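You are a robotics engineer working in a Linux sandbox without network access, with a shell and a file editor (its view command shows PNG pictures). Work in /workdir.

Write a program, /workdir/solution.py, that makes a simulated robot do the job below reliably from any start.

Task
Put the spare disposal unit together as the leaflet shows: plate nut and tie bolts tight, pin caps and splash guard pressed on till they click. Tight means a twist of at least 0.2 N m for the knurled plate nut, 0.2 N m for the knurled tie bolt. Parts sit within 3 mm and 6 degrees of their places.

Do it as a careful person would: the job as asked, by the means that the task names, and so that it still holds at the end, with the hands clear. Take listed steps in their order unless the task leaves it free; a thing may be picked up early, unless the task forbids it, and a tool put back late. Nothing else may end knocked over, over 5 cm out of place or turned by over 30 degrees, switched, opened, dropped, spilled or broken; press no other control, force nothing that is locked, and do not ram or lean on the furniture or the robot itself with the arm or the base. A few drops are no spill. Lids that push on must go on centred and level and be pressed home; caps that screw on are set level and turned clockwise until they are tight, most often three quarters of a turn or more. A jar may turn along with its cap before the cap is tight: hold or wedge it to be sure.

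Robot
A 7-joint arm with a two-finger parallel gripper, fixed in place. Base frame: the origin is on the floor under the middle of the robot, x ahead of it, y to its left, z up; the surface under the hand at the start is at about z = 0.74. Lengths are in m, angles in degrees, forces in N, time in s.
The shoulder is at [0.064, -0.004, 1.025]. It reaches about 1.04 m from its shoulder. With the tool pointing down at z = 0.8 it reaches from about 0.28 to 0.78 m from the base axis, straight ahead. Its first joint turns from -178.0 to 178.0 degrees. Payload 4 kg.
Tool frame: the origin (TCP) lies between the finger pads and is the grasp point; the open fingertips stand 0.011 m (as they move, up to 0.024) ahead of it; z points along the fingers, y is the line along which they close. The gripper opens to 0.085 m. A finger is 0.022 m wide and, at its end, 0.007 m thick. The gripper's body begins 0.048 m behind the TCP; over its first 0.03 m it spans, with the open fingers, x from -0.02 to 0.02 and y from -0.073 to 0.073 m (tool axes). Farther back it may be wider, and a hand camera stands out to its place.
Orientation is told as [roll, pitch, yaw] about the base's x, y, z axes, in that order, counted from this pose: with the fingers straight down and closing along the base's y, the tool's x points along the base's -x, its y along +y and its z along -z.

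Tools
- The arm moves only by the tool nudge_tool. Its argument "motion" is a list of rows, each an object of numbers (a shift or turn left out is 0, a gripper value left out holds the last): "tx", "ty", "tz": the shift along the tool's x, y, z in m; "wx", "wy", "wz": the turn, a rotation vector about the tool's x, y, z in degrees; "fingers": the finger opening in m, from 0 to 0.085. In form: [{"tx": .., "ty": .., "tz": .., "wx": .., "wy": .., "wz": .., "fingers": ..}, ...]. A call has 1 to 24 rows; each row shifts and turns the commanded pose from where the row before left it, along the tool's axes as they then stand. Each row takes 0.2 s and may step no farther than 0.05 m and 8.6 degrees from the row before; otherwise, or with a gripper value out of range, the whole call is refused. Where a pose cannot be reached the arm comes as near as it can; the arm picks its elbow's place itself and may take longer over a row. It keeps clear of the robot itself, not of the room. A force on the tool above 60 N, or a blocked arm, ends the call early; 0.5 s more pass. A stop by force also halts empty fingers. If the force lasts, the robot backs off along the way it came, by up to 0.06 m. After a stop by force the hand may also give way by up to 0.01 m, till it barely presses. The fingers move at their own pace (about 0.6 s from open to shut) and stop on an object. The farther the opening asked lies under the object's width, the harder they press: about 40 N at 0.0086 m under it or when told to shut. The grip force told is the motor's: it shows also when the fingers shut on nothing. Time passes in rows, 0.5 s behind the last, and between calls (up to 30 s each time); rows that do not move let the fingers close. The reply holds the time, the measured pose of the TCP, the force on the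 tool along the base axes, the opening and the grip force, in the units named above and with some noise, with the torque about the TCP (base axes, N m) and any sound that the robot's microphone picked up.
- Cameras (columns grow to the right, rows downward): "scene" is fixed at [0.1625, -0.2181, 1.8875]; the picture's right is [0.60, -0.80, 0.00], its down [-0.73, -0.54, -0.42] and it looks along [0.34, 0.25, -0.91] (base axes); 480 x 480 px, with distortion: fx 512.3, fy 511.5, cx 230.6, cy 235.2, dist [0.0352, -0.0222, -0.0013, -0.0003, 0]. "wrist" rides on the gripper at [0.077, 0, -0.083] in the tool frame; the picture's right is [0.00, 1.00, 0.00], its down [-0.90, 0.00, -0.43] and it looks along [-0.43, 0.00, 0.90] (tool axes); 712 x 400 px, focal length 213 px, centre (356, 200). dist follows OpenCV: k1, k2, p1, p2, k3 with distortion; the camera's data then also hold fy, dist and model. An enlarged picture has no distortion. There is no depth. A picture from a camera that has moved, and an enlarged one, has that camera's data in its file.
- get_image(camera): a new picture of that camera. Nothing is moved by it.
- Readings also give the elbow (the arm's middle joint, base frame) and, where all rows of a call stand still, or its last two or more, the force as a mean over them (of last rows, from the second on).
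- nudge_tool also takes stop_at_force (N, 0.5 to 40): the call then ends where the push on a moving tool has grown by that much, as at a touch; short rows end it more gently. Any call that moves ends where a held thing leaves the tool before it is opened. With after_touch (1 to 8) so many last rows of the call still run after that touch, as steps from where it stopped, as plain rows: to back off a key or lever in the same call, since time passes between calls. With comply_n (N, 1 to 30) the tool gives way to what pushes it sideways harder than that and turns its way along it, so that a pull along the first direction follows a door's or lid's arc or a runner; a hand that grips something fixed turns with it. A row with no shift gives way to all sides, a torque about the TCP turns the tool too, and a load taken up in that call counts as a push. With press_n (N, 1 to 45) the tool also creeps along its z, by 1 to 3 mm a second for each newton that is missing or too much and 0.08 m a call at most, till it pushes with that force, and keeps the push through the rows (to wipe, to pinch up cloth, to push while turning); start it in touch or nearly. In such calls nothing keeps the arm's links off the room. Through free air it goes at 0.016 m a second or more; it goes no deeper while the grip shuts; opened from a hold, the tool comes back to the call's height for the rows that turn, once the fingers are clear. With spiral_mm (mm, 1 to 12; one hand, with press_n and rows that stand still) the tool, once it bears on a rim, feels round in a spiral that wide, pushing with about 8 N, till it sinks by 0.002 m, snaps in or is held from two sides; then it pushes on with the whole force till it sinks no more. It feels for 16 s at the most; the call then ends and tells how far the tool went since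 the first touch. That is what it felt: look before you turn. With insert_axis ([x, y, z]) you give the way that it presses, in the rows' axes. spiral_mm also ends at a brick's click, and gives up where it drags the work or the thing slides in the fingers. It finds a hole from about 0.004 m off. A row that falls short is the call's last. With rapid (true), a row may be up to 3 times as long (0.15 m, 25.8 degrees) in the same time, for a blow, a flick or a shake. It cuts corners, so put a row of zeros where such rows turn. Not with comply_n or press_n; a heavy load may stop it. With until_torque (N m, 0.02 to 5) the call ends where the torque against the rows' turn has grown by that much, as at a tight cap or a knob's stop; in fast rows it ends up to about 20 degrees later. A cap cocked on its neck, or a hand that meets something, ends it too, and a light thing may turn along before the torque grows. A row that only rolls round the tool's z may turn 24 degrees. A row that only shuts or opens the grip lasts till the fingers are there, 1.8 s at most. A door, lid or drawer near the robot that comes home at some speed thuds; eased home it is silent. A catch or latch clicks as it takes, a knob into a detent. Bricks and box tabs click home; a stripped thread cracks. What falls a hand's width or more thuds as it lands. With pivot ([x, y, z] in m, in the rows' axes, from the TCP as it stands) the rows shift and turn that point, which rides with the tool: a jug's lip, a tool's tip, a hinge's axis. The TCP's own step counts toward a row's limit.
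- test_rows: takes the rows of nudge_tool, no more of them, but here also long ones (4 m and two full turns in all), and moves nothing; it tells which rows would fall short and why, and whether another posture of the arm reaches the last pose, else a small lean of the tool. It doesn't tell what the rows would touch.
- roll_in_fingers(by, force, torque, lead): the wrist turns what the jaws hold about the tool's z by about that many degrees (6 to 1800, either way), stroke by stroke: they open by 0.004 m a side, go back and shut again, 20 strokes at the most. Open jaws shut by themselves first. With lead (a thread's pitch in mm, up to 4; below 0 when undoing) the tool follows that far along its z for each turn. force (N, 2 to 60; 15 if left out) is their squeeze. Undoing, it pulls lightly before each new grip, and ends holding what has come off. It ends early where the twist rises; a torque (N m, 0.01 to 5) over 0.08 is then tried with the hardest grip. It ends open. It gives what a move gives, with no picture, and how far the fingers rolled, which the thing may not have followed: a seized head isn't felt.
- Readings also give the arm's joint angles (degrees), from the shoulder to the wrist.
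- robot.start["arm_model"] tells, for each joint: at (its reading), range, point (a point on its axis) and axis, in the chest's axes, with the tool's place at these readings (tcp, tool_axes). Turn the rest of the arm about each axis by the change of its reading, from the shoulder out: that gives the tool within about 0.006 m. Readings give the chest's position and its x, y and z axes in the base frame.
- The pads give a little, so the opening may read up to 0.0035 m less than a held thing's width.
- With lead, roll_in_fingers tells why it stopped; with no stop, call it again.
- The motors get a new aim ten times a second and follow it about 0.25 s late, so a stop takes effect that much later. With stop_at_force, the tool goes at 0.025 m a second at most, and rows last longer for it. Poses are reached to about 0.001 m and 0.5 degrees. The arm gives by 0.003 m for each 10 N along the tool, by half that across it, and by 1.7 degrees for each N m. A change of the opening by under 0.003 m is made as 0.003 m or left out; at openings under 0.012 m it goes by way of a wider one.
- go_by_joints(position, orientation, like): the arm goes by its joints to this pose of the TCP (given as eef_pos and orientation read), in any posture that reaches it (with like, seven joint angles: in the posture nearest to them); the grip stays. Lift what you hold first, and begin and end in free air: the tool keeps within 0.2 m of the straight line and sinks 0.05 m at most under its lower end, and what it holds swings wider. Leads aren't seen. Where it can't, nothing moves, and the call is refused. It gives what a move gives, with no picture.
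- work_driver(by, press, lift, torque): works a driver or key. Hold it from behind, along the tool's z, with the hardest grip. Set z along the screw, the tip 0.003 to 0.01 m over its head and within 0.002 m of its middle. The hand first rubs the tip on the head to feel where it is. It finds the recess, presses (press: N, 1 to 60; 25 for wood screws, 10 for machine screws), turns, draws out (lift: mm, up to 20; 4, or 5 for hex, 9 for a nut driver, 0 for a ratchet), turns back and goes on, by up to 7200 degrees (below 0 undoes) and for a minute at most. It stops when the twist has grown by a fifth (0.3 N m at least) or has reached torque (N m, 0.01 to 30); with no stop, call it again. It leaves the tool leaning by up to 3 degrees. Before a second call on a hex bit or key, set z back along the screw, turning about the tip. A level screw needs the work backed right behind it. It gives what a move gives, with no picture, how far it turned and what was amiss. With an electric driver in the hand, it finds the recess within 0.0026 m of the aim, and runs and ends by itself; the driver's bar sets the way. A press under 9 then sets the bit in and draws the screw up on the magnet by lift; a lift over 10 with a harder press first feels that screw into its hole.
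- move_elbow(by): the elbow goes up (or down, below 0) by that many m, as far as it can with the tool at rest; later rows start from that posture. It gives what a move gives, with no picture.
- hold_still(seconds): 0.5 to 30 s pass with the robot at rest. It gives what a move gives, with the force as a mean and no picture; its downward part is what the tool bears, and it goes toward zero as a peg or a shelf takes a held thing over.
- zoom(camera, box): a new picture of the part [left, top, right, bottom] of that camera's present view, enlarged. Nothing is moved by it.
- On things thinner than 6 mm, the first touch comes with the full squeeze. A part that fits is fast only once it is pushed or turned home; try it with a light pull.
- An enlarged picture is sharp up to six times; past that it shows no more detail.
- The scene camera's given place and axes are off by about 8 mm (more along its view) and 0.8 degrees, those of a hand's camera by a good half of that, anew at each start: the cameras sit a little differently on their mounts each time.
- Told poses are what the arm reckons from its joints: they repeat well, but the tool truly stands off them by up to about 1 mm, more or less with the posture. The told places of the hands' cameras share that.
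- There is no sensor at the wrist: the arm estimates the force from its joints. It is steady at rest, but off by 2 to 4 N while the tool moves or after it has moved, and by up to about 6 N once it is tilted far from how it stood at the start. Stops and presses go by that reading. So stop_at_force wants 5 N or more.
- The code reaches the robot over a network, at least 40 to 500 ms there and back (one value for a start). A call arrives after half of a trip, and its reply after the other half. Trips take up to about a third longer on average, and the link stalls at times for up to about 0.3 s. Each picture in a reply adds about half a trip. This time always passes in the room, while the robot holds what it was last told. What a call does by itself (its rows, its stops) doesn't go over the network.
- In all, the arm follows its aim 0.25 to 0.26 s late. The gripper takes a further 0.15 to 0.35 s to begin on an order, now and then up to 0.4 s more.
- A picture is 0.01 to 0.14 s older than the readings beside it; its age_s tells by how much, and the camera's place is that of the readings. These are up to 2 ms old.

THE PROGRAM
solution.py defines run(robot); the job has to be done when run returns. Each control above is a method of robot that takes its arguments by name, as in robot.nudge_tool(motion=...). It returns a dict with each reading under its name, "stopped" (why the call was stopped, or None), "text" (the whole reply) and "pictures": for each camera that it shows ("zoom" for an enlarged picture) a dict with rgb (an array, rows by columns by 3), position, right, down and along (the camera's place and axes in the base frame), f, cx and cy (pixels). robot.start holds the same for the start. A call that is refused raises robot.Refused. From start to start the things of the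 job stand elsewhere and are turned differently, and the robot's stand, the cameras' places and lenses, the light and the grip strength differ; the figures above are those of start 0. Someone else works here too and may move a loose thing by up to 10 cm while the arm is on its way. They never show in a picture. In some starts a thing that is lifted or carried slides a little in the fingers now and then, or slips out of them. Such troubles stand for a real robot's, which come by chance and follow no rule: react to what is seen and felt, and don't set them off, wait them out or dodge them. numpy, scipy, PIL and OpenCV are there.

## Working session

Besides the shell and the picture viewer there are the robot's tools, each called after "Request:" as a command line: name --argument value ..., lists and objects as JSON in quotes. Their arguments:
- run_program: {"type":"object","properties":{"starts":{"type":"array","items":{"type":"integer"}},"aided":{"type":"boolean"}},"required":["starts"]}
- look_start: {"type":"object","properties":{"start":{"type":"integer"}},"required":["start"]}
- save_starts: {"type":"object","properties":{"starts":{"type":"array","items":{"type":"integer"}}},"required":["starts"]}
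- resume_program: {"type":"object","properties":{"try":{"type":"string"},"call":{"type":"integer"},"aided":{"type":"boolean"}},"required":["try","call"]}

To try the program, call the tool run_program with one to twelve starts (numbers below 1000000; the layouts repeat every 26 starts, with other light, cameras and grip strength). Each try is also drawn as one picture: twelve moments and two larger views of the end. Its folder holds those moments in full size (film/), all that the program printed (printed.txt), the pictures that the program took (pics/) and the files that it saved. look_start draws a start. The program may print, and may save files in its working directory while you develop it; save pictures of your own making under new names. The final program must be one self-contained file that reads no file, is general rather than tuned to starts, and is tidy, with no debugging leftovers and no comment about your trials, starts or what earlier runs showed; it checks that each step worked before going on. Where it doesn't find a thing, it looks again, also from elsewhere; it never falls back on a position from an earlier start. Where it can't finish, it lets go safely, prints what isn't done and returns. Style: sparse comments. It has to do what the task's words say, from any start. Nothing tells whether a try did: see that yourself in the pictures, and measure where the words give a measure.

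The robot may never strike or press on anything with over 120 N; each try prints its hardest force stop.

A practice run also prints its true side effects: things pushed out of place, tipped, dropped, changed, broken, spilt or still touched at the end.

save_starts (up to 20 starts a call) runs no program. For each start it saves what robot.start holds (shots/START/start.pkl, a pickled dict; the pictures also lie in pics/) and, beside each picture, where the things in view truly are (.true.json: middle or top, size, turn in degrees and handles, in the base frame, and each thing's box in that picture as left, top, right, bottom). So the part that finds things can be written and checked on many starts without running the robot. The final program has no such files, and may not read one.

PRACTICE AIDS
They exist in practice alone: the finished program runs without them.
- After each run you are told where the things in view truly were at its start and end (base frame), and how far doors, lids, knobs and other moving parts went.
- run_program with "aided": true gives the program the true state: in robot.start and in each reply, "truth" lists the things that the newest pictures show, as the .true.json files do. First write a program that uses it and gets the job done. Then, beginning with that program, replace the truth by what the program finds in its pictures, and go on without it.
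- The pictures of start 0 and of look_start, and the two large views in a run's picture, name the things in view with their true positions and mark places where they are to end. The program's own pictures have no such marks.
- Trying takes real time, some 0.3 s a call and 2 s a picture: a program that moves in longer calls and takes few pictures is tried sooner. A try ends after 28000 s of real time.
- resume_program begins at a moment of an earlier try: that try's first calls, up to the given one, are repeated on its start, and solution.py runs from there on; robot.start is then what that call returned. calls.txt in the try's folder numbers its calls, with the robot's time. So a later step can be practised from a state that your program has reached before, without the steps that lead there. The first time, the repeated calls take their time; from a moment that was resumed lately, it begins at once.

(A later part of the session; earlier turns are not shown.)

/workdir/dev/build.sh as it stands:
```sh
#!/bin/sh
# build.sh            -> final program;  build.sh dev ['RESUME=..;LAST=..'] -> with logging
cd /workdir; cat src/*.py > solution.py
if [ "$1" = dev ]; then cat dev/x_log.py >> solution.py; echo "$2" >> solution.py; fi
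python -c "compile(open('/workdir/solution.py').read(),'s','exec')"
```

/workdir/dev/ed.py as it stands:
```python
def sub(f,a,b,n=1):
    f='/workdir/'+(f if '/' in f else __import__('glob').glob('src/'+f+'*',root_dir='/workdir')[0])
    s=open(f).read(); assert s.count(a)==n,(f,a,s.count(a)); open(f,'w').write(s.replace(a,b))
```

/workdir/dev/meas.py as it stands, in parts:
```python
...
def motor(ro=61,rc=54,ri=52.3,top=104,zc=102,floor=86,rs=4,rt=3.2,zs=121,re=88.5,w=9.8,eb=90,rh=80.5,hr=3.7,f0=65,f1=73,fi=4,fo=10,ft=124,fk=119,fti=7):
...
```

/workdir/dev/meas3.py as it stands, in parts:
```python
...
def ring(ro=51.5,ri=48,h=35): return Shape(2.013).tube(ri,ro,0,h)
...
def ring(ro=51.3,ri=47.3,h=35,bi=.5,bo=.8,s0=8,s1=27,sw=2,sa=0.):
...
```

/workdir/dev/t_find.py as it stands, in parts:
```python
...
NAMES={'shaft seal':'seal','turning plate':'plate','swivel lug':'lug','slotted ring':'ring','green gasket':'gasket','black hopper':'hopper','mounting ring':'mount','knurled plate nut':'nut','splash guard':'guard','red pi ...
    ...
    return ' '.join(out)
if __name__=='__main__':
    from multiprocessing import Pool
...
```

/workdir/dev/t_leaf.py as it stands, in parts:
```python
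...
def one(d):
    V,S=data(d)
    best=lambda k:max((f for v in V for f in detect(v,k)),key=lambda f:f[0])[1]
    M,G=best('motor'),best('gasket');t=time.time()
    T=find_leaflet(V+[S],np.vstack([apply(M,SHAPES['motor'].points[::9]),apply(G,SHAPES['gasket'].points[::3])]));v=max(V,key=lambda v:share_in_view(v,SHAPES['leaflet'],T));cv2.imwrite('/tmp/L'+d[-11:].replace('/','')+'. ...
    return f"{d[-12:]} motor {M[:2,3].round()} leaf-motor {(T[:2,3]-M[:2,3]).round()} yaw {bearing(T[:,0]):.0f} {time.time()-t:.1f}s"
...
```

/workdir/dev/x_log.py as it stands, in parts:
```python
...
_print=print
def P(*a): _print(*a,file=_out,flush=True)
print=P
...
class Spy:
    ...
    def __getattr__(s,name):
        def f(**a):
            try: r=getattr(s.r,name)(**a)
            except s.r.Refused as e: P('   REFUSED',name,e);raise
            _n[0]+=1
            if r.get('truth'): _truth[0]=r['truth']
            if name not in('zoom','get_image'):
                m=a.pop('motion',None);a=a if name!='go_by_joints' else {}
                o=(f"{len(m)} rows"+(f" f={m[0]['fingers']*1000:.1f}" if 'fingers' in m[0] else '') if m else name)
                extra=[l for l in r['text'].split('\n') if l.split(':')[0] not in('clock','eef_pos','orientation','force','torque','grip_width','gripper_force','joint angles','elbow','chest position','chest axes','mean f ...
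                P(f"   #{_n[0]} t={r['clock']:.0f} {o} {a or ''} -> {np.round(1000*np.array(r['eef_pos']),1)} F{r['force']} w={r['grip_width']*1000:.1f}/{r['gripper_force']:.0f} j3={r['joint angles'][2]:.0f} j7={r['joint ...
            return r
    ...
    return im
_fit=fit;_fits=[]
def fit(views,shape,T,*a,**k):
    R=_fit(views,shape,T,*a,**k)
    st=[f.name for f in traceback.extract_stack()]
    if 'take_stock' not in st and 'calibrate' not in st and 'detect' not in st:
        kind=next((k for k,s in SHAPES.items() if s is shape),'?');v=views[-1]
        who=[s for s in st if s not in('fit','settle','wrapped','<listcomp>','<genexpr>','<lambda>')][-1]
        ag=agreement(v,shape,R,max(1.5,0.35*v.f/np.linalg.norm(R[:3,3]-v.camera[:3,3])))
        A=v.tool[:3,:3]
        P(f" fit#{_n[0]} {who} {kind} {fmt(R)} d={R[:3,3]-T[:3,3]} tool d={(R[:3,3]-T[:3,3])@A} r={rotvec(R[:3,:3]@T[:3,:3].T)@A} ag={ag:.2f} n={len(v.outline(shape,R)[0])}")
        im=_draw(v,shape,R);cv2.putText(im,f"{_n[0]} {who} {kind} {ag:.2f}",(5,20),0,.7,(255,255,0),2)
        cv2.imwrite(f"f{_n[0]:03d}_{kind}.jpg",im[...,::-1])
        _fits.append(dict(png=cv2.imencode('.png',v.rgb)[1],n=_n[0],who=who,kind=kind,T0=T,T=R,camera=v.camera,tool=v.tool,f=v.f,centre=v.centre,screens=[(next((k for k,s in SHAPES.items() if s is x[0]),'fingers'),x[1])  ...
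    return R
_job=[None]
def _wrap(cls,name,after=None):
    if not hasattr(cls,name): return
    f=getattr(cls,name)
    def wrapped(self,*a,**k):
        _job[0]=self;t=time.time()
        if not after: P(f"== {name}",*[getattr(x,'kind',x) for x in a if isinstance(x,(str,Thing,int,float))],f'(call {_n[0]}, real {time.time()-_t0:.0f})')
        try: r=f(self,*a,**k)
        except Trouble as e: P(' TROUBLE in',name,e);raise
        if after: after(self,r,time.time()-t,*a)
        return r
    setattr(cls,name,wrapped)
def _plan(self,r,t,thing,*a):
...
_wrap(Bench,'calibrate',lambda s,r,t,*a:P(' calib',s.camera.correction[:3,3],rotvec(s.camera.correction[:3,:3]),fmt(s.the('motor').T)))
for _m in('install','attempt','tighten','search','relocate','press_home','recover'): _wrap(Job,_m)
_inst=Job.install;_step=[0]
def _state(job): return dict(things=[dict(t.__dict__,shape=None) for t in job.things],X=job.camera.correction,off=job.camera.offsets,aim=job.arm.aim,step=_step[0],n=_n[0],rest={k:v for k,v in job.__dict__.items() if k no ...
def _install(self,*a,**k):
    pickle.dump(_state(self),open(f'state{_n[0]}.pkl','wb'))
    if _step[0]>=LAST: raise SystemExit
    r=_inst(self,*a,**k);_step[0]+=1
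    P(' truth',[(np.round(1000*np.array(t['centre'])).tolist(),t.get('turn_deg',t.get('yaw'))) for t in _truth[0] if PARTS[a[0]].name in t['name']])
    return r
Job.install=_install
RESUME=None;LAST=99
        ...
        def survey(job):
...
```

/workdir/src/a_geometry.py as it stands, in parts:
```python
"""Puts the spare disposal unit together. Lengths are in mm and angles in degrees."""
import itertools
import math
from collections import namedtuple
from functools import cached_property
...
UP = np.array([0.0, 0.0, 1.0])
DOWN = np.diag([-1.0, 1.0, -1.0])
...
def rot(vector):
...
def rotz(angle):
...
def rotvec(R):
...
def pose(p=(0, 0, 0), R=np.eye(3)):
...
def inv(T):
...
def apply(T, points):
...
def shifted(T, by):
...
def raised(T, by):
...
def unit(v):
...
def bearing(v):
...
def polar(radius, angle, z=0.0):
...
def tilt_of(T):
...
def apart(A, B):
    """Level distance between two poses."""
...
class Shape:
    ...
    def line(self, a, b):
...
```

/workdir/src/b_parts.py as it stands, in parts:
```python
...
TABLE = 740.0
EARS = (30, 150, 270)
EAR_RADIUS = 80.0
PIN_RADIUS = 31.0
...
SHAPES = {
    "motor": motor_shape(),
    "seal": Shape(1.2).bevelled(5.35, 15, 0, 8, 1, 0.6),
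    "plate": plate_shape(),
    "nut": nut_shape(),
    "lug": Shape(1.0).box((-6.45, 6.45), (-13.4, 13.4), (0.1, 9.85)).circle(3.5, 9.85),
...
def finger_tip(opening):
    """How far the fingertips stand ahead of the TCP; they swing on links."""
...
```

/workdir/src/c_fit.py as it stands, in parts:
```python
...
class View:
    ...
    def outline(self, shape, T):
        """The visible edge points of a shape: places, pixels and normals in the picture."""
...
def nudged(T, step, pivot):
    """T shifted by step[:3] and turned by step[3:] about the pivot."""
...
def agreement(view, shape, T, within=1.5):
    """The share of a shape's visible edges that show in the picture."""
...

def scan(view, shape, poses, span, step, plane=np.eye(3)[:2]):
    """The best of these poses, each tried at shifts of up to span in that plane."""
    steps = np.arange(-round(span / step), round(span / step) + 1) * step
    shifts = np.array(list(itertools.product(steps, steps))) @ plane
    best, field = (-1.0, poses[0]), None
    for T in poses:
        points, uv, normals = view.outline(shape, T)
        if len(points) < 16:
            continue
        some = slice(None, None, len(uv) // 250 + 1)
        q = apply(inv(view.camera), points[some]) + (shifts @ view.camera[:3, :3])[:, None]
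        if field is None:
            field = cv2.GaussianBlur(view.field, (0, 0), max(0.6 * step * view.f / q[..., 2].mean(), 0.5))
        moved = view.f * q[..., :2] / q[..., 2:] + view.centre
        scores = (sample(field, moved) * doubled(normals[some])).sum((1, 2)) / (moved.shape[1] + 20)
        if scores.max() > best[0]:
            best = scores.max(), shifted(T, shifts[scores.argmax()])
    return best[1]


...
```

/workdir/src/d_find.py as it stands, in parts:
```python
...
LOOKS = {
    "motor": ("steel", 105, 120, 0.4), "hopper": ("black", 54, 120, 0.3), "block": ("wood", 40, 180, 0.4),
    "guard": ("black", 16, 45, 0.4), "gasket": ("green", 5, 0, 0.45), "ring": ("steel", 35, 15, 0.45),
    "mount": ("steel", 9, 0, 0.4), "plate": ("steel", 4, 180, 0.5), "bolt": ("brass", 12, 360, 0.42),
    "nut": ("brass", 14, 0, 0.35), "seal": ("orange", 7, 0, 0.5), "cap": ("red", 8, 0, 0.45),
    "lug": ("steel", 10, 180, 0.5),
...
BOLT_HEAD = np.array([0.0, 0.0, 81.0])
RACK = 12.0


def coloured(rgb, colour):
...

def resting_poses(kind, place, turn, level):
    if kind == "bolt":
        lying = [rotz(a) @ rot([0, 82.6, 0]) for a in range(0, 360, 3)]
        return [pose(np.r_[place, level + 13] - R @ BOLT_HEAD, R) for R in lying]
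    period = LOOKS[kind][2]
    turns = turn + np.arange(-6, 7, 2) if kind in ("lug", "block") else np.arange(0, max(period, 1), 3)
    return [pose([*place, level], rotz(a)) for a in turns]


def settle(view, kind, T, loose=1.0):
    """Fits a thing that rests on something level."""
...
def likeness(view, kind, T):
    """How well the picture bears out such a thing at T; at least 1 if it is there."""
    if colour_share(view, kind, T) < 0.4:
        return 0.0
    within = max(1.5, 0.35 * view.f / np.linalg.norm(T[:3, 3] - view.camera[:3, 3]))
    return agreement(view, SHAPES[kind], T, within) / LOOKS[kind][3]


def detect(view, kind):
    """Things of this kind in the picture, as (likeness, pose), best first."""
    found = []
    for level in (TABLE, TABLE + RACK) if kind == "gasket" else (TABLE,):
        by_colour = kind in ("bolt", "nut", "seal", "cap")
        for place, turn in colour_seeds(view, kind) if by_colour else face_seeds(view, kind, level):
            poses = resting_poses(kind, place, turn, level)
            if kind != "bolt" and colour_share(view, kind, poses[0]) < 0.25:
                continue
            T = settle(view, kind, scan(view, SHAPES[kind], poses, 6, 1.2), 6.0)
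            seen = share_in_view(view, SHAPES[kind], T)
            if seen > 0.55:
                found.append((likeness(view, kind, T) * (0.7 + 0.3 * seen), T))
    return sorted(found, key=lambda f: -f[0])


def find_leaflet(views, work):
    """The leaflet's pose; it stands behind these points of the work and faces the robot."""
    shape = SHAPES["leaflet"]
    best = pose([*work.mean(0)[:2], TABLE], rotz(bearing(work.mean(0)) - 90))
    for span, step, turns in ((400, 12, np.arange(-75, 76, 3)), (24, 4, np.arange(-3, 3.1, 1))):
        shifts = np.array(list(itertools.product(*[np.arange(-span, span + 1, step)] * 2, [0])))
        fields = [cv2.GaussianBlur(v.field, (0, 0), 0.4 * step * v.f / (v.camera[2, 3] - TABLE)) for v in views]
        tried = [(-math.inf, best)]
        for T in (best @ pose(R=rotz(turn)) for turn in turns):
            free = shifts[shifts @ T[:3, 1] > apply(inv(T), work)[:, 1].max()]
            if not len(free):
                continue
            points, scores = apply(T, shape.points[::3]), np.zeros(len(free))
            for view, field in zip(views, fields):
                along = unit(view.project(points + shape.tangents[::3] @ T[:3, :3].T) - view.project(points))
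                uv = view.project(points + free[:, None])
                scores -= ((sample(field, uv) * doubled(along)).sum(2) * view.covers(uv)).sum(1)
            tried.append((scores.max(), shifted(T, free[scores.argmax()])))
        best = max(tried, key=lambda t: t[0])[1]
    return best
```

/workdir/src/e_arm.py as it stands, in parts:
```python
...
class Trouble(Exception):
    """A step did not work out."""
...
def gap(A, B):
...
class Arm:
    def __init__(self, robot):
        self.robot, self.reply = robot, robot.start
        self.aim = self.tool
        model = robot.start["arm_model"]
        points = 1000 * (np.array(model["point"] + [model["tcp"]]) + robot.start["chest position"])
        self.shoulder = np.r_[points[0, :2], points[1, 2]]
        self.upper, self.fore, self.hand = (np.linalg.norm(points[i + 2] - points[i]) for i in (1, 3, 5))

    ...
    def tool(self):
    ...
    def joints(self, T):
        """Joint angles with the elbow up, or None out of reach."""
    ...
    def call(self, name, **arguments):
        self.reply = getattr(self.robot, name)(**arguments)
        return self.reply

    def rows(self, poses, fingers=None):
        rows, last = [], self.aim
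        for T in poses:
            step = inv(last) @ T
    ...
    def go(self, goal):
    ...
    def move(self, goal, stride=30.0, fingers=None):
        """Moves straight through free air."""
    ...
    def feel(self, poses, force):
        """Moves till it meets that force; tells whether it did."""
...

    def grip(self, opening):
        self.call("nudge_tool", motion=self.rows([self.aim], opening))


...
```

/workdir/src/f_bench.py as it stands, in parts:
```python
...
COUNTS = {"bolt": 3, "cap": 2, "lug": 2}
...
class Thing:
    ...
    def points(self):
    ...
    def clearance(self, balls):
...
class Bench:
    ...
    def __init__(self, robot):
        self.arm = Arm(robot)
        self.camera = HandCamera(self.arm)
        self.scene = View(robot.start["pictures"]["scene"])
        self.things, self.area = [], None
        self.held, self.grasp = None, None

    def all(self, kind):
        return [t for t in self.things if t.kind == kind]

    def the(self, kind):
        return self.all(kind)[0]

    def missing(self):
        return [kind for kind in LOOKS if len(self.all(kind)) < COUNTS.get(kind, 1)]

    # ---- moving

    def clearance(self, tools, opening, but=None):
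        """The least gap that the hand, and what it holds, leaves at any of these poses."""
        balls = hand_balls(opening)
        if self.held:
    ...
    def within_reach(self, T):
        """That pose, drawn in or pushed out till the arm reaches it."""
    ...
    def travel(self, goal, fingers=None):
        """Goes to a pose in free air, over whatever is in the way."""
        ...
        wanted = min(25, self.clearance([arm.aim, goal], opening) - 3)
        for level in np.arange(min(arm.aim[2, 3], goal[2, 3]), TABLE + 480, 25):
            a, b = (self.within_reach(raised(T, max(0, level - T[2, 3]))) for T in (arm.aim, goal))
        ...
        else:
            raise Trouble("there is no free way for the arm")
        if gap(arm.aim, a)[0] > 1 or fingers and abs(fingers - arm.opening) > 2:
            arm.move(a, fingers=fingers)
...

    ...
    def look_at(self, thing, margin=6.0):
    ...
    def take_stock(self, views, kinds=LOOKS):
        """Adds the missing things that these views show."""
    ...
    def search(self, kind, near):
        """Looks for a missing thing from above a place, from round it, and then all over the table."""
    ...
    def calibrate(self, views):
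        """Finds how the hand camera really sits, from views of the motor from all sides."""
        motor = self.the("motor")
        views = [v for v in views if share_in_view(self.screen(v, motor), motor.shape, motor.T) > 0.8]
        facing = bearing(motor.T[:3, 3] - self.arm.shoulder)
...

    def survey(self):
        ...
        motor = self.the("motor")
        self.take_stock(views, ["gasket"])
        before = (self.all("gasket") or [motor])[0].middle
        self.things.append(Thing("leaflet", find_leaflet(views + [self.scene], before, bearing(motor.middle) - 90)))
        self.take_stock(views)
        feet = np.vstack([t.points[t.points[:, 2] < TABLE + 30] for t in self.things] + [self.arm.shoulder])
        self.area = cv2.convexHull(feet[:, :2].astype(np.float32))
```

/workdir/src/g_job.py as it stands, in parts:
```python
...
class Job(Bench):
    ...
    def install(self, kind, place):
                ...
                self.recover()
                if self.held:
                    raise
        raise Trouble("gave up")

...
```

View /tmp/a.png

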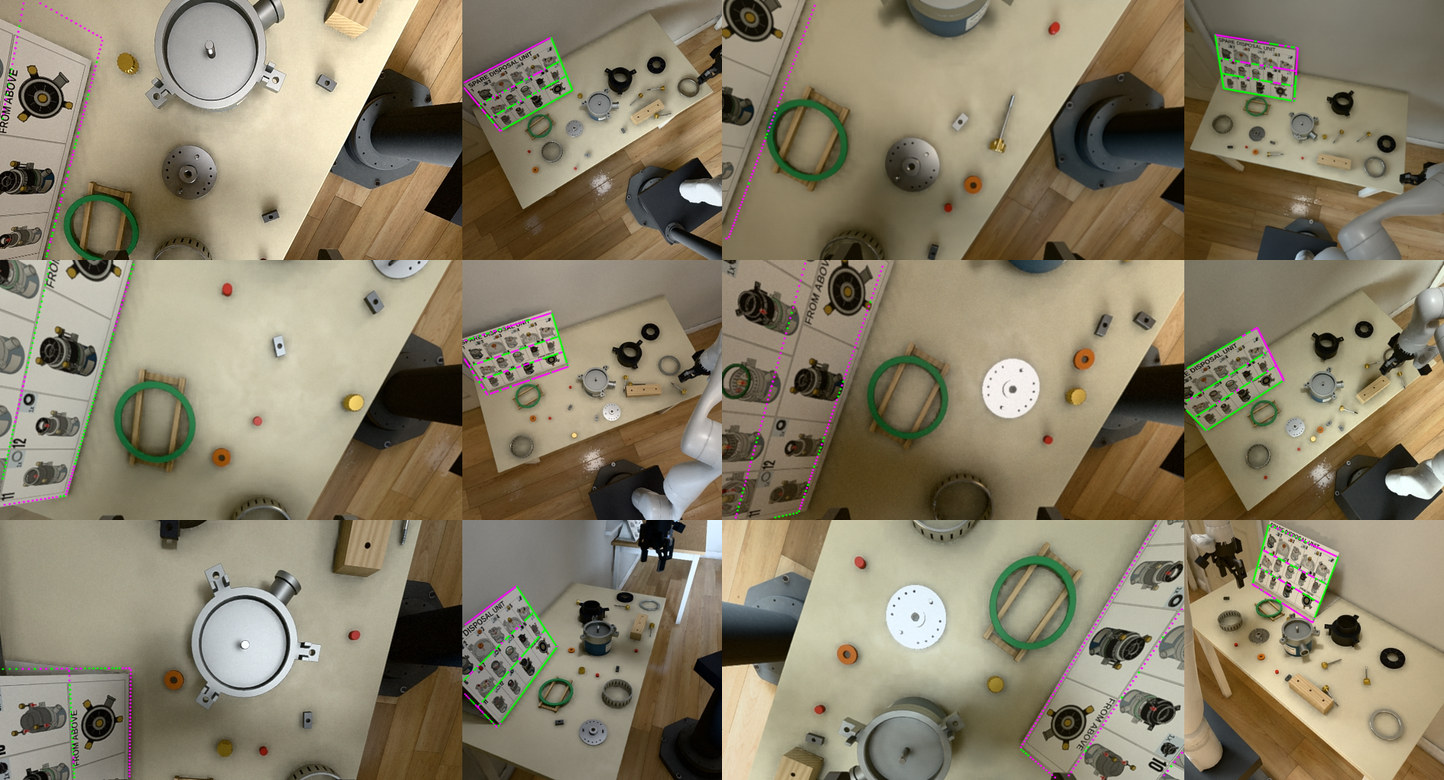

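```bash
cd /workdir/dev; python - <<'E'
from ed import sub
sub('d_','def find_leaflet(views, work):','def find_leaflet(near, scene, work):')
sub('d_','for span, step, turns in ((400, 12, np.arange(-75, 76, 3)), (24, 4, np.arange(-3, 3.1, 1))):','for views, span, step, turns in (([*near, scene], 400, 12, range(-75, 76, 3)), (near, 60, 4, range(-5, 6))):')
sub('dev/t_leaf.py','find_leaflet(V+[S],','find_leaflet(V,S,')
sub('f_','''        before = (self.all("gasket") or [motor])[0].middle
        self.things.append(Thing("leaflet", find_leaflet(views + [self.scene], before, bearing(motor.middle) - 90)))
''','''        work = np.vstack([t.points for t in self.things if t.kind != "rack"])
        self.things.append(Thing("leaflet", find_leaflet(views, self.scene, work)))
''')
sub('f_','''        motor = self.the("motor")
        self.take_stock(views, ["gasket"])''','''        self.take_stock(views, ["gasket"])''')
E
python t_leaf.py '012*' '007*' '008*t9' | cut -c1-70
```

```text
s/012_start0 motor [525. 151.] leaf-motor [172. 273.] yaw -91 4.7s
s/012_start4 motor [629. 152.] leaf-motor [166. 274.] yaw -89 4.5s
s/012_start7 motor [581.  -1.] leaf-motor [166. 346.] yaw -91 4.5s
s/007_start0 motor [525. 151.] leaf-motor [173. 273.] yaw -91 4.6s
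s/007_start1 motor [528.   2.] leaf-motor [175. 317.] yaw -90 5.2s
/007_start12 motor [577. 104.] leaf-motor [162. 274.] yaw -88 5.9s
/007_start14 motor [401. 407.] leaf-motor [-69. 308.] yaw -45 5.9s
/007_start18 motor [339. 555.] leaf-motor [-61. 313.] yaw -49 5.5s
/007_start19 motor [428. 347.] leaf-motor [174. 281.] yaw -90 5.6s
s/007_start2 motor [675. 151.] leaf-motor [163. 315.] yaw -90 5.3s
s/007_start3 motor [626.  -1.] leaf-motor [173. 310.] yaw -90 5.1s
s/007_start5 motor [ 514. -369.] leaf-motor [311.  67.] yaw -134 5.5s
s/007_start8 motor [573. 103.] leaf-motor [171. 273.] yaw -89 5.8s
s/008_start9 motor [628.  50.] leaf-motor [180. 284.] yaw -90 5.6s
```

```bash
cd /workdir; cat > src/g_hand.py <<'E'
# ---------------------------------------------------------------- handling the parts

# grip: distance from the part's axis, width, and the heights between which the fingers hold it.
# push: distance from the axis and opening at which the fingertips press on its top.
# seat: its height on its base; entry and release: how far above that it engages and is let go.
Part = namedtuple("Part", "name grip push base seat entry release")
Grip = namedtuple("Grip", "radius width low top")
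PARTS = {
    "seal": Part("shaft seal", Grip(0, 30, 1.5, 8), (0, 14), "motor", 85.5, 36.5, 0),
    "plate": Part("turning plate", Grip(0, 28, 5.5, 15), (0, 14), "motor", 93.3, 28.7, 0),
    "nut": Part("plate nut", Grip(0, 26, 8, 20), None, "motor", 108.8, 13.3, 9),
    "lug": Part("swivel lug", Grip(0, 26.8, 2, 10), (0, 14), "plate", 4, 18, 0),
    "cap": Part("pin cap", Grip(0, 14, 3, 11), (0, 0), "plate", 14.3, 8, 1.5),
    "ring": Part("slotted ring", Grip(48.9, 5.3, 20, 35), (49.5, 0), "motor", 85.3, 19.7, 0),
    "gasket": Part("gasket", Grip(56.4, 11.2, 1.8, 5.5), (48.9, 12), "motor", 105, 15.5, 14.0),
    "hopper": Part("hopper", Grip(39.8, 6.4, 64, 86), (0, 74), "motor", 110.9, 13.1, 0),
    "bolt": Part("tie bolt", Grip(0, 25, 75, 88), None, "hopper", -14.5, 68.5, 6),
    "mount": Part("mounting ring", Grip(48.9, 13.4, 4, 9), (39.8, 13), "hopper", 54, 32, 28.6),
    "guard": Part("splash guard", Grip(33.2, 30.6, 6, 16), (0, 74), "hopper", 75, 11, 7),
}
PITCH = {"nut": 1.5, "bolt": 1.0}
CLICKING = ("cap", "guard")
LEANS = (0, -8, 8, -15, 15, -22, 22, -30, 30, -38, 38)
Plan = namedtuple("Plan", "grasp seat")


def grips(kind, T, leans):
    """Tool poses that take hold of a resting part, leaning by these angles from its axis."""
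    radius, width, low, top = PARTS[kind].grip
    tip, lying = finger_tip(width), tilt_of(T) > 45
    sides = (90, 270) if kind == "lug" else np.arange(0, 360, 15) + 7.5 * (kind == "plate")
    for side, flip, lean in itertools.product(sides, (0, 180) if radius else (0,), leans):
        R = T[:3, :3] @ rotz(side - 90 + flip) @ DOWN @ rot([0, lean, 0])
        if abs(R[2, 1]) > 0.16 or R[2, 2] > -0.45:
            continue
        middle = apply(T, polar(radius, side, (low + top) / 2))
        floor = middle[2] - width / 2 + 2 if lying else apply(T, polar(radius, side, low))[2]
        along = np.clip(-12 * R[2, 0], -3, 3)
        depth = (middle[2] - floor - (11 - abs(along)) * abs(R[2, 0])) / -R[2, 2]
        yield pose(middle - R @ [along, 0, tip - depth], R)


def period_of(kind):
    return 0 if kind == "bolt" else LOOKS[kind][2]


def turned(seat, period):
    return [seat @ pose(R=rotz(turn)) for turn in range(0, 360, period or 15)]


def aligned(seat, thing):
    """The seat, turned as near to a part's pose as that part's symmetry allows."""
    turn, period = rotvec(seat[:3, :3].T @ thing.T[:3, :3])[2], period_of(thing.kind)
    return seat @ pose(R=rotz(period * round(turn / period) if period else turn))


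class Handler(Bench):
    """Picks parts up and puts them down."""

    def over_unit(self, seat):
        """How far above that seat a part clears the whole unit."""
        return max(t.points[:, 2].max() for t in self.things if t.on_unit) + 12 - seat[2, 3]

    def strain(self, T, rise):
        room = min(self.arm.room(T), self.arm.room(raised(T, rise)))
        return math.inf if room < 0 else 0.1 * max(0, 10 - room) + ((180 - tilt_of(T)) / 20) ** 1.5

    def crowding(self, T, rise, opening, but=None):
        room = self.clearance([raised(T, h) for h in (0, 3, rise / 3, 2 * rise / 3, rise)], opening, but)
        return math.inf if room < 0 else 0.4 * max(0, 3.5 - room) + 3 * max(0, 1 - room)

    def easiest(self, poses, rise, opening, but, extra=lambda T: 0.0):
        """The hand pose that is best reached from above."""
        roll = self.arm.reply["joint angles"][6]
        costs = [(self.strain(T, rise) + self.crowding(T, rise, opening, but) + extra(T)
                  + abs(self.arm.joints(T)[6] - roll) / 400, T) for T in poses if self.strain(T, rise) < math.inf]
        cost, best = min(costs, key=lambda c: c[0], default=(math.inf, None))
        if cost == math.inf:
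            raise Trouble("the hand has no room there")
        return best

    def plan(self, thing, seats, leans):
        """The easiest grasp that also lets the hand bring the part down to one of the seats."""
        width, arm, options, known = PARTS[thing.kind].grip.width, self.arm, [], {}

        def once(measure, T, *more):
            key = (measure.__name__, *np.round(T[:3].ravel(), 2))
            if key not in known:
                known[key] = measure(T, *more)
            return known[key]

        rise = self.over_unit(seats[0])
        for pick in grips(thing.kind, thing.T, leans):
            grasp, strain = inv(pick) @ thing.T, self.strain(pick, 45)
            for seat in seats if strain < math.inf else ():
                place = seat @ inv(grasp)
                cost = strain + once(self.strain, place, rise)
                if cost < math.inf:
                    roll = [arm.reply["joint angles"][6], once(arm.joints, pick)[6], once(arm.joints, place)[6]]
                    options.append((cost + np.abs(np.diff(roll)).sum() / 400, pick, place, Plan(grasp, seat)))
        least, best = math.inf, None
        for cost, pick, place, plan in sorted(options, key=lambda o: o[0]):
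            if cost >= least:
                break
            cost += once(self.crowding, pick, 45, width + 10)
            if cost < least:
                cost += once(self.crowding, place, rise, width + 8, thing)
            if cost < least:
                least, best = cost, plan
        return best

    def pick(self, thing, grasp):
        width, arm = PARTS[thing.kind].grip.width, self.arm
        self.travel(raised(thing.T @ inv(grasp), 45), width + 10)
        view = self.look_at(thing, 10)
        T = settle(view, thing.kind, scan(view, thing.shape, [thing.T], 6, 0.6))
        if likeness(view, thing.kind, T) < 0.8:
            self.lose(thing, "it is not where it was")
        thing.T = T
        goal = T @ inv(grasp)
        arm.move(raised(goal, 32))
        if arm.lower(goal, 5) > 2:
            self.lose(thing, "the fingers met something")
        arm.grip(width - 9)
        self.held, self.grasp = thing, inv(arm.tool) @ T
        if not self.holds():
            self.lose(thing, "the fingers did not close on it")
        arm.move(raised(arm.aim, 45), 20)

    def holds(self):
        width = PARTS[self.held.kind].grip.width
        return max(1, width - 6) < self.arm.opening < width + 3 and self.arm.reply["gripper_force"] > 2

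    def check_grasp(self):
        """Sees how the held part sits in the fingers."""
        thing = self.held
        if not self.holds():
            raise Trouble("it slipped out of the fingers")
        view = self.look_at(thing, 8)
        axes, pivot = view.tool[:3, :3], apply(view.tool, 18 * UP)
        fits = []
        for span, swings in ((1.5, [0]), (6, range(-15, 16, 3))):
            poses = [nudged(thing.T @ pose(R=rotz(turn)), np.r_[0, 0, 0, swing * axes[:, 1]], pivot)
                     for swing in swings for turn in (range(-12, 13, 3) if thing.kind == "plate" else [0])]
            T = scan(view, thing.shape, poses, span, 0.5, axes[:, [0, 2 if span > 2 else 1]].T)
            T = fit([view], thing.shape, T, [0.7 * span, 0.5, 0.7 * span, 1, 2, 1], (8, 6, 4, 3, 2, 2), axes, pivot)
            fits.append((shown(view, thing.shape, T) - 0.015 * span, T))
        score, thing.T = max(fits, key=lambda f: f[0])
        if score < 0.25:
            raise Trouble("it does not sit well in the fingers")
        self.grasp = inv(view.tool) @ thing.T

    def release(self):
        thing, arm = self.held, self.arm
        thing.T, self.held = arm.tool @ self.grasp, None
        arm.grip(PARTS[thing.kind].grip.width + 8)
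        arm.move(raised(arm.aim, 35), 15)

    def set_down(self, rests):
        """Puts the held part on the table, in one of these poses."""
        thing, arm = self.held, self.arm
        goal = self.easiest([raised(T, 1) @ inv(self.grasp) for T in rests], 45, arm.opening + 8, thing)
        self.travel(raised(goal, 45))
        arm.lower(goal, 4)
        self.release()
        thing.T = raised(goal @ self.grasp, -1)

    def rests(self, thing, tilt):
        return [rest(thing.kind, spot, turn, tilt) for spot in self.free_spots(thing) for turn in range(0, 360, 30)]

    def fetch(self, thing, seats):
        """Takes a part so that it can go to one of the seats, by way of a handier place if need be."""
        leans = range(-60, 11, 10) if thing.kind == "bolt" else LEANS
        plan = self.plan(thing, seats, leans)
        if plan is None:
            handy = [T for T in self.rests(thing, TILTS[thing.kind][0])
                     if thing.kind != "bolt" or self.plan(Thing("bolt", T), seats, leans)]
            detour = handy and self.plan(thing, handy, range(-90, 91, 15))
            if detour:
                self.pick(thing, detour.grasp)
                self.set_down([detour.seat])
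                plan = self.plan(thing, seats, leans)
        if plan is None:
            self.lose(thing, "it lies where the hand cannot take it")
        self.pick(thing, plan.grasp)
        return plan.seat

    def recover(self):
        """Gets the hand free and empty after a mishap."""
        arm, thing = self.arm, self.held
        if thing and not self.holds():
            thing.T = arm.tool @ self.grasp
            self.forget(thing)
        if not self.held:
            arm.grip(arm.opening + 8)
        arm.move(self.within_reach(raised(arm.aim, 40 * (arm.aim[2, 3] < TABLE + 300))), 15)
        if self.held:
            self.set_down(self.rests(thing, TILTS[thing.kind][0]))


E
cat > src/h_job.py <<'E'
# ---------------------------------------------------------------- the job

TWIST = 0.35
ASIDE = ((0, 0), (0, 0), (1, 0), (-1, 0), (0, 1), (0, -1), (2, 0), (-2, 0))


class Job(Handler):
    def seat_of(self, kind, place, look=False):
        base = self.the(PARTS[kind].base)
        T = base.T
        if look:
            view = self.look_at(base)
            T = scan(view, base.shape, [T], 1.0, 0.25, view.camera[:3, :2].T)
            T = fit([view], base.shape, T, [0.4, 0.4, 0.4, 0, 0, 0], (4, 3, 2, 2))
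        return pose(T[:3, 3], rotz(bearing(T[:, 0]))) @ pose([*place[:2], PARTS[kind].seat])

    def insert(self, thing, seat, place):
        """Brings the held part down to where it is let go, and tells its seat."""
        part, arm = PARTS[thing.kind], self.arm
        self.travel(raised(seat, self.over_unit(seat)) @ inv(self.grasp))
        if thing.kind == "seal":
            # A hard grip squashes its bore.
            arm.grip(part.grip.width - 4)
        self.check_grasp()
        for aside in ASIDE:
            goal = self.easiest([aligned(seat, thing) @ inv(self.grasp)], part.entry, arm.opening, thing)
            arm.lower(raised(goal, part.entry - part.release + 6), 5)
            self.check_grasp()
            seat = raised(aligned(self.seat_of(thing.kind, place, look=True), thing), part.release)
            goal = shifted(seat @ inv(self.grasp), rotz(bearing(arm.aim[:, 1]) + 90)[:, :2] @ aside)
            arm.move(raised(goal, part.entry - part.release + 3))
            short = arm.lower(goal, 2)
            print("DEPTH", thing.kind, (arm.tool[:3, 3] - goal[:3, 3]).round(2))
            if not self.holds():
                raise Trouble("it slipped out of the fingers")
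            if short < 2:
                return raised(seat, -part.release)
        raise Trouble("it does not go into its place")

    def inspect(self, thing, seat):
        """Looks how a part sits on the unit, and tells how far it stands above its seat."""
        view = self.look_at(thing, 10)
        heights = np.arange(0, min(PARTS[thing.kind].entry, 36) + 3, 1.5)
        poses = [raised(seat, h) for h in heights]
        if thing.kind in ("gasket", "mount", "ring", "guard"):
            poses += [raised(seat, h) @ pose(R=rot(polar(tilt, side)))
                      for h in heights[2::2] for tilt in (4, 8) if h > 0.7 * tilt for side in range(0, 360, 45)]
        T = scan(view, thing.shape, poses, 0.5, 0.5)
        thing.T = fit([view], thing.shape, T, [0.6, 0.6, 1.5, 1, 1, 2 if period_of(thing.kind) else 0])
        if shown(view, thing.shape, thing.T) < 0.3:
            self.lose(thing, "it is not seen in its place")
        return thing.T[2, 3] - seat[2, 3]

    def press(self, thing, seat, force):
        """Pushes a part down with the fingertips, on its high side if it is a ring."""
        part, arm = PARTS[thing.kind], self.arm
        radius, opening = part.push
        top = part.grip.top + finger_tip(opening)
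        rise = max(0, thing.T[2, 3] - seat[2, 3]) + 15
        poses = [seat @ pose(polar(radius, side, top), rotz(side + flip) @ DOWN)
                 for side in ((90,) if thing.kind == "lug" else range(0, 360, 15)) for flip in (-90, 90)]
        goal = self.easiest(poses, rise, opening, thing, lambda T: (T[:2, 3] - seat[:2, 3]) @ thing.T[:2, 2])
        self.travel(raised(goal, rise), opening)
        arm.feel(arm.line(raised(goal, -0.7 * force), 2), force)
        print("DEPTH press", thing.kind, (arm.tool[:3, 3] - goal[:3, 3]).round(2))
        arm.move(raised(goal, rise + 20), 15)

    def install(self, kind, place):
        part, arm = PARTS[kind], self.arm
        seat = self.seat_of(kind, place)
        thing = self.loose(kind, seat)
        clicks = arm.clicks
        seat = self.insert(thing, self.fetch(thing, turned(raised(seat, part.release), period_of(kind))), place)
        if kind == "cap":
            start = arm.aim
            arm.feel(arm.line(raised(start, -22), 1.5), 28)
            arm.move(raised(start, arm.tool[2, 3] - start[2, 3]), 6)
        self.release()
        thing.on_unit = True
        resting = part.release if kind in PITCH else 0
        for force in (32, 38, 40, None) if kind in CLICKING else (10, 15, None):
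            height = self.inspect(thing, seat)
            if height < resting + 2.2 and (kind not in CLICKING or arm.clicks > clicks or force != 32):
                thing.T = raised(seat, resting) if kind in PITCH else thing.T
                return
            if force is None or part.push is None:
                break
            self.press(thing, seat, force)
        thing.on_unit = False
        raise Trouble("it does not sit in its place")

    def tighten(self, kind, place):
        part, arm = PARTS[kind], self.arm
        seat = self.seat_of(kind, place)
        thing = min(self.all(kind), key=lambda t: apart(t.T, seat))
        goal = self.easiest(grips(kind, thing.T, [0]), 25, part.grip.width + 12, thing,
                            lambda T: abs(arm.joints(T)[6]) / 100)
        self.travel(raised(goal, 25), part.grip.width + 10)
        arm.lower(goal, 5)
        for _ in range(5):
            stopped = arm.call("roll_in_fingers", by=1800, torque=TWIST, lead=PITCH[kind])["stopped"]
            arm.aim = arm.tool
            if stopped:
                break
        arm.grip(part.grip.width + 12)
        arm.move(raised(arm.aim, 35), 15)
        if self.inspect(thing, seat) > 2.2 or "twist" not in (stopped or ""):
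            raise Trouble("it did not come tight")

    def carry_out(self, action, kind, place):
        for tries_left in reversed(range(6)):
            try:
                return action(self, kind, place)
            except Trouble:
                with contextlib.suppress(Trouble):
                    self.recover()
                if not tries_left:
                    raise

    def withdraw(self):
        with contextlib.suppress(Trouble):
            self.arm.move(self.within_reach(raised(self.arm.aim, max(0, TABLE + 330 - self.arm.aim[2, 3]))))


AXIS = [np.zeros(3)]
PINS = [polar(PIN_RADIUS, side) for side in (0, 180)]
HOLES = [polar(EAR_RADIUS, ear) for ear in EARS]
LEAFLET = [
    (Job.install, "seal", AXIS), (Job.install, "plate", AXIS), (Job.install, "nut", AXIS), (Job.tighten, "nut", AXIS),
    (Job.install, "lug", PINS), (Job.install, "cap", PINS), (Job.install, "ring", AXIS),
    (Job.install, "gasket", AXIS), (Job.install, "hopper", AXIS), (Job.install, "bolt", HOLES),
    (Job.tighten, "bolt", HOLES + HOLES[:2]), (Job.install, "mount", AXIS), (Job.install, "guard", AXIS),
]
STEPS = [(action, kind, place) for action, kind, places in LEAFLET for place in places]


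def run(robot):
    job, left = Job(robot), list(STEPS)
    try:
        job.survey()
        while left:
            job.carry_out(*left[0])
            left.pop(0)
        print("The disposal unit is put together.")
    except Trouble as trouble:
        undone = dict.fromkeys("%s the %s" % (action.__name__, PARTS[kind].name) for action, kind, _ in left)
        print("Stopped, as %s. Not done: %s." % (trouble, ", ".join(undone)))
    job.withdraw()
E
rm src/g_job.py; cd dev; python - <<'E'
from ed import sub
sub('a_','import itertools\n','import contextlib\nimport itertools\n')
sub('a_','from collections import namedtuple','from collections import defaultdict, namedtuple')
sub('c_','''def scan(view''','''def shown(view, shape, T):
    """As agreement, with a third of a mm allowed in near views."""
    return agreement(view, shape, T, max(1.5, 0.35 * view.f / np.linalg.norm(T[:3, 3] - view.camera[:3, 3])))


def scan(view''')
sub('d_','''    within = max(1.5, 0.35 * view.f / np.linalg.norm(T[:3, 3] - view.camera[:3, 3]))
    return agreement(view, SHAPES[kind], T, within) / LOOKS[kind][3]''','''    return shown(view, SHAPES[kind], T) / LOOKS[kind][3]''')
sub('d_','''RACK = 12.0
''','''RACK = 12.0
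TILTS = defaultdict(lambda: (0,), bolt=(82.6,))
''')
sub('d_','''def resting_poses(kind, place, turn, level):
    if kind == "bolt":
        lying = [rotz(a) @ rot([0, 82.6, 0]) for a in range(0, 360, 3)]
        return [pose(np.r_[place, level + 13] - R @ BOLT_HEAD, R) for R in lying]
    period = LOOKS[kind][2]
    turns = turn + np.arange(-6, 7, 2) if kind in ("lug", "block") else np.arange(0, max(period, 1), 3)
    return [pose([*place, level], rotz(a)) for a in turns]
''','''def rest(kind, place, turn, tilt, level=TABLE):
    """The pose of a thing that lies on that level, turned and tilted so."""
    shape, R = SHAPES[kind], rotz(turn) @ rot([0, tilt, 0])
    middle = R @ (BOLT_HEAD if kind == "bolt" else shape.ball[0] * UP)
    return pose([*(place - middle[:2]), level - ((shape.points @ R[2]).min() if tilt else 0)], R)


def resting_poses(kind, place, turn, level):
    turns = turn + np.arange(-6, 7, 2) if kind in ("lug", "block") else np.arange(0, max(LOOKS[kind][2], 1), 3)
    return [rest(kind, place, a, TILTS[kind][0], level) for a in turns]
''')
sub('d_','''                found.append((likeness(view, kind, T) * (0.7 + 0.3 * seen), T))''','''                score = likeness(view, kind, T) * (0.7 + 0.3 * seen) - 0.02 * abs(T[2, 3] - poses[0][2, 3])
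                ray = apply(T, SHAPES[kind].ball[0]) - view.camera[:3, 3]
                found.append((score, T if kind == "bolt" else shifted(T, ray * (poses[0][2, 3] - T[2, 3]) / ray[2])))''')
sub('e_','''        self.aim = self.tool
        model''','''        self.aim, self.clicks = self.tool, 0
        model''')
sub('e_','''        self.reply = getattr(self.robot, name)(**arguments)
''','''        try:
            self.reply = getattr(self.robot, name)(**arguments)
        except self.robot.Refused as refusal:
            raise Trouble("a move was refused (%s)" % refusal)
        self.clicks += any(sound in str(self.reply.get("heard")) for sound in ("snap", "click"))
''')
sub('e_','''    def grip(self''','''    def lower(self, goal, stride):
        """Feels its way to the goal and tells how far above it the tool ends."""
        # The force reading jumps at times without a touch, so a stop is put to the test.
        for force in (8, 12, 16):
            if not self.feel(self.line(goal, stride), force) or gap(self.tool, goal)[0] < 1.2:
                break
        return self.tool[2, 3] - goal[2, 3]

    def grip(self''')
sub('f_','''        self.things, self.area = [], None
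        self.held, self.grasp = None, None
''','''        self.things, self.lost = [], {}
        self.table, self.area = None, None
        self.held, self.grasp = None, None
''')
sub('f_','''    # ---- moving
''','''    def forget(self, thing):
        self.things.remove(thing)
        self.lost[thing.kind], self.held = thing.middle, None

    def lose(self, thing, why):
        self.forget(thing)
        raise Trouble(why)

    def loose(self, kind, near):
        """The nearest such part that is not yet on the unit."""
        if all(t.on_unit for t in self.all(kind)):
            self.search(kind, self.lost.get(kind))
        return min((t for t in self.all(kind) if not t.on_unit), key=lambda t: apart(t.T, near))

    def free_spots(self, thing):
        """The two roomiest places for a part in the part of the table that is easily reached."""
        radius = 70 if thing.kind == "bolt" else thing.shape.ball[1]
        x, y, w, h = cv2.boundingRect(self.table)
        others, spots = [t for t in self.things if t is not thing], []
        for spot in itertools.product(range(x, x + w, 15), range(y, y + h, 15)):
            if 350 < math.dist(spot, self.arm.shoulder[:2]) < 620:
                ball = np.array([[*spot, TABLE + 10, radius]])
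                room = min(cv2.pointPolygonTest(self.table, spot, True) - radius, *(t.clearance(ball) for t in others))
                spots.append((min(room, 35) - 0.03 * math.dist(spot, thing.middle[:2]), spot))
        best = max(spots)[1]
        return [np.array(best), np.array(max(s for s in spots if math.dist(s[1], best) > 25)[1])]

    # ---- moving
''')
sub('f_','        if self.held:\n            load','        if self.held and self.held is not but:\n            load')
sub('f_','''        if gap(arm.aim, a)[0] > 1 or fingers and abs''','''        if gap(arm.aim, a)[0] > 1 or fingers is not None and abs''')
sub('f_','''        for level in np.arange(min(arm.aim[2, 3], goal[2, 3]), TABLE + 480, 25):''','''        for level in np.arange(max(TABLE + 125, min(arm.aim[2, 3], goal[2, 3])), TABLE + 480, 25):''')
sub('f_','''        feet = np.vstack([t.points[t.points[:, 2] < TABLE + 30] for t in self.things] + [self.arm.shoulder])
        self.area = cv2.convexHull(feet[:, :2].astype(np.float32))''','''        feet = np.vstack([t.points[t.points[:, 2] < TABLE + 30, :2] for t in self.things])
        self.table = cv2.convexHull(feet.astype(np.float32))
        self.area = cv2.convexHull(np.vstack([feet, self.arm.shoulder[:2]]).astype(np.float32))''')
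sub('dev/x_log.py',"for _m in('install','attempt','tighten','search','relocate','press_home','recover'): _wrap(Job,_m)\n_inst=Job.install","for _m in('install','tighten','search','set_down','press','recover'): _wrap(Job,_m)\nSTEPS[:]=[(getattr(Job,a.__name__),k,p) for a,k,p in STEPS]\n_inst=Job.carry_out")
sub('dev/x_log.py',"Job.install=_install","Job.carry_out=_install")
sub('dev/x_log.py',"    setattr(cls,name,wrapped)","    wrapped.__name__=name;setattr(cls,name,wrapped)")
sub('dev/x_log.py',"PARTS[a[0]].name","PARTS[a[1]].name")
sub('dev/x_log.py',"print=P\n","def print(*a):\n    P(*a)\n    if not str(a[0]).startswith('DEPTH'): _print(*a)\n")
sub('dev/x_log.py',"'STOP' if r['stopped'] else '')","'STOP' if r['stopped'] else '',r.get('heard') or '')")
sub('dev/x_log.py',"""ag={ag:.2f} n={len(v.outline(shape,R)[0])}")""","""ag={ag:.2f} n={len(v.outline(shape,R)[0])}",_err(kind,shape,R))""")
sub('dev/x_log.py',"_fit=fit;","""def _err(kind,shape,R):
    if kind not in PARTS: return ''
    Q=apply(R,shape.points);m=apply(R,(shape.points.min(0)+shape.points.max(0))/2)
    E=[m-1000*np.array(t['centre']) for t in _truth[0] if PARTS[kind].name in t['name']]
    return f"err={np.round(min(E,key=np.linalg.norm),1)}" if E else ''
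_fit=fit;""")
sub('dev/x_log.py',"opening=_job[0].arm.opening))","opening=_job[0].arm.opening,truth=_truth[0]))")
sub('dev/x_log.py',"        _fits.append(dict(png=cv2.imencode('.png',v.rgb)[1],","        if _fits and _fits[-1]['n']==_n[0]: return R\n        _fits.append(dict(png=cv2.imencode('.png',v.rgb)[1],")
sub('dev/x_log.py',"""f"f{_n[0]:03d}_{kind}.jpg\"""","""f"f{_n[0]:03d}_{kind}{'b'*bool(_fits and _fits[-1]['n']==_n[0])}.jpg\"""")
E
./build.sh dev; python -c "
import pickle;t=pickle.load(open('/workdir/runs/012_start0/start.pkl','rb'));print(t.keys());print(t['truth'][0],t['truth'][-2])"
```

```text
dict_keys(['stopped', 'text', 'clock', 'eef_pos', 'orientation', 'force', 'torque', 'grip_width', 'gripper_force', 'joint angles', 'elbow', 'chest position', 'chest axes', 'truth', 'pictures', 'arm_model'])
{'name': 'shaft seal', 'centre': [0.337, 0.489, 0.744], 'size': [0.03, 0.03, 0.008], 'yaw': 115.0, 'tilt': 0, 'foot_top_z': [0.74, 0.748]} {'name': 'knurled tie bolt', 'centre': [0.432, -0.198, 0.748], 'size': [0.025, 0.025, 0.088], 'yaw': -140.0, 'tilt': 82, 'foot_top_z': [0.73, 0.767]}
```

```bash
cd /workdir/dev; cat > t_plan.py <<'E'
"""Dry run of the job on a kinematic stand-in, with perfect sight."""
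import lib
from lib import *
import time,traceback
from t_find import NAMES
lib.fit=lambda v,s,T,*a,**k:T; lib.scan=lambda v,s,P,*a,**k:P[0]; lib.shown=lambda *a:1.; lib.likeness=lambda *a:2.
class V:
    def __init__(s,T): s.tool=s.camera=T;s.screens=[0]
class Fake(FakeRobot):
    def __init__(s):
        super().__init__('012_start0');s.a=Arm(s);s.T=s.a.tool;s.w=85.;s.n=0;s.q=s.start['joint angles'];s.worst=99
    def rep(s,**k):
        s.n+=1;q=s.a.joints(s.T);s.q=s.q if q is None else q.tolist();s.worst=min(s.worst,s.a.room(s.T))
        return dict({'eef_pos':s.T[:3,3]/1000,'orientation':Rotation.from_matrix(s.T[:3,:3]@DOWN).as_euler('xyz',degrees=True),'grip_width':s.w/1000,'gripper_force':30,'joint angles':s.q,'stopped':None,'heard':'snap','force':[0,0,0]},**k)
    def nudge_tool(s,motion,**k):
        assert 1<=len(motion)<=24
        for r in motion:
            s.T=s.T@pose([1000*r[x] for x in('tx','ty','tz')],rot([r[x] for x in('wx','wy','wz')]));s.w=1000*r.get('fingers',s.w/1000)
        return s.rep()
    def hold_still(s,**k): return s.rep()
    def go_by_joints(s,position,orientation,like):
        s.T=pose(1000*np.array(position),Rotation.from_euler('xyz',orientation,degrees=True).as_matrix()@DOWN);return s.rep()
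    def roll_in_fingers(s,**k): return s.rep(stopped='the twist rose')
def world(n,rng):
    L=[]
    for f in glob.glob(f'/workdir/shots/{n}/pics/*.true.json'):
        j=json.load(open(f));L+=[t for t in (j if isinstance(j,list) else j['things']) if not any(t['centre']==u['centre'] for u in L)]
    by=lambda k:[t for t in L if NAMES.get(t['name'])==k]
    if by('motor'): t=by('motor')[0];M=pose([1000*t['centre'][0],1000*t['centre'][1],TABLE],rotz(t['yaw']))@pose([-5,14,0])
    elif by('block'): t=by('block')[0];M=pose([1000*t['centre'][0],1000*t['centre'][1],TABLE],rotz(t['yaw']))@pose([-200,145,0])
    else: return None
    W=[Thing('motor',M),Thing('block',M@pose([200,-145,0])),Thing('leaflet',M@pose([-275,170,0]))]
    for k in PARTS:
        for t in by(k):
            c=1000*np.array(t['centre'][:2])
            if k=='gasket': W+=[Thing('rack',pose([*c,TABLE])),Thing(k,pose([*c,TABLE+12]))];continue
            for i in range(30):
                a=rng.uniform(0,360) if k=='bolt' else t['yaw']
                T=rest(k,c+(polar(37,a)[:2] if k=='bolt' else polar(15,a+90)[:2] if k=='hopper' else 0),a,TILTS[k][0]);x=Thing(k,T)
                if min(o.clearance(np.c_[x.points,0*x.points[:,0]]) for o in W)>3: break
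            W.append(x)
    for k in sorted(PARTS,key=lambda k:-SHAPES[k].ball[1]):
        while sum(t.kind==k for t in W)<COUNTS.get(k,1):
            x=Thing(k,rest(k,apply(M,[rng.uniform(-430,430),rng.uniform(-190,130),0])[:2],rng.uniform(0,360),TILTS[k][0]))
            if min(o.clearance(np.array([[*x.middle,x.shape.ball[1]]])) for o in W)>10 and np.linalg.norm(x.middle[:2])<850: W.append(x)
    return W
def one(n):
    W=world(n%20,np.random.default_rng(n))
    if W is None: return f'{n} no data'
    r=Fake();job=Job(r);job.things=W;job.camera.look=lambda *a,**k:V(r.T);log=[]
    feet=np.vstack([t.points[t.points[:,2]<TABLE+30,:2] for t in W]);job.table=cv2.convexHull(feet.astype(np.float32));job.area=cv2.convexHull(np.vstack([feet,job.arm.shoulder[:2]]).astype(np.float32))
    lib.print=lambda *a:None;sd=job.set_down
    job.set_down=lambda R:(log.append('detour:'+job.held.kind),sd(R))
    def search(*a): raise Trouble('search')
    job.search=search;t0=time.time()
    for a,k,p in STEPS:
        t=time.time()
        try: a(job,k,p)
        except Trouble as e: log.append(f'FAIL {a.__name__} {k} {e} @{traceback.extract_tb(e.__traceback__)[-2].name} {np.round(job.lost.get(k,0))}');break
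        if time.time()-t>3: log.append(f'{k}:{time.time()-t:.0f}s')
    return f'{n} motor {W[0].T[:2,3].round()} calls {r.n} room {r.worst:.0f} cpu {time.time()-t0:.0f} '+' '.join(log)
if __name__=='__main__':
    from multiprocessing import Pool
    cv2.setNumThreads(1)
    for r in Pool(2).imap(one,eval(sys.argv[1])): print(r,flush=True)
E
OMP_NUM_THREADS=1 python t_plan.py 'range(20)'
```

```text
0 motor [525. 150.] calls 6 room 29 cpu 0 FAIL install seal the fingers did not close on it @pick [337. 489. 744.]
1 motor [525.   0.] calls 6 room 28 cpu 0 FAIL install seal the fingers did not close on it @pick [449. 476. 744.]
2 motor [675. 150.] calls 6 room 26 cpu 0 FAIL install seal the fingers did not close on it @pick [500. 370. 744.]
3 motor [707. -61.] calls 6 room 29 cpu 0 FAIL install seal the fingers did not close on it @pick [577. 346. 744.]
4 motor [625. 150.] calls 6 room 7 cpu 0 FAIL install seal the fingers did not close on it @pick [525. 582. 744.]
5 motor [ 512. -371.] calls 6 room 16 cpu 0 FAIL install seal the fingers did not close on it @pick [ 627. -398.  744.]
6 motor [545. 122.] calls 6 room 26 cpu 0 FAIL install seal the fingers did not close on it @pick [484. 254. 744.]
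7 motor [575.   0.] calls 6 room 13 cpu 0 FAIL install seal the fingers did not close on it @pick [430. 124. 744.]
8 motor [575. 100.] calls 6 room 15 cpu 0 FAIL install seal the fingers did not close on it @pick [430. 168. 744.]
9 motor [625.  50.] calls 6 room 29 cpu 0 FAIL install seal the fingers did not close on it @pick [573. 191. 744.]
10 motor [575.  50.] calls 6 room 22 cpu 0 FAIL install seal the fingers did not close on it @pick [508. 351. 744.]
11 motor [575. 100.] calls 6 room 18 cpu 0 FAIL install seal the fingers did not close on it @pick [665. 241. 744.]
12 motor [575. 100.] calls 6 room 17 cpu 0 FAIL install seal the fingers did not close on it @pick [371. -54. 744.]
13 motor [575.  50.] calls 6 room 16 cpu 0 FAIL install seal the fingers did not close on it @pick [346. 298. 744.]
14 no data
15 motor [575.  50.] calls 6 room 13 cpu 0 FAIL install seal the fingers did not close on it @pick [441.  60. 744.]
16 motor [575.  50.] calls 6 room 8 cpu 0 FAIL install seal the fingers did not close on it @pick [765.  21. 744.]
17 motor [576.   0.] calls 6 room 29 cpu 0 FAIL install seal the fingers did not close on it @pick [715.  18. 744.]
18 no data
19 motor [425. 350.] calls 6 room 21 cpu 0 FAIL install seal the fingers did not close on it @pick [273. 402. 744.]
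```

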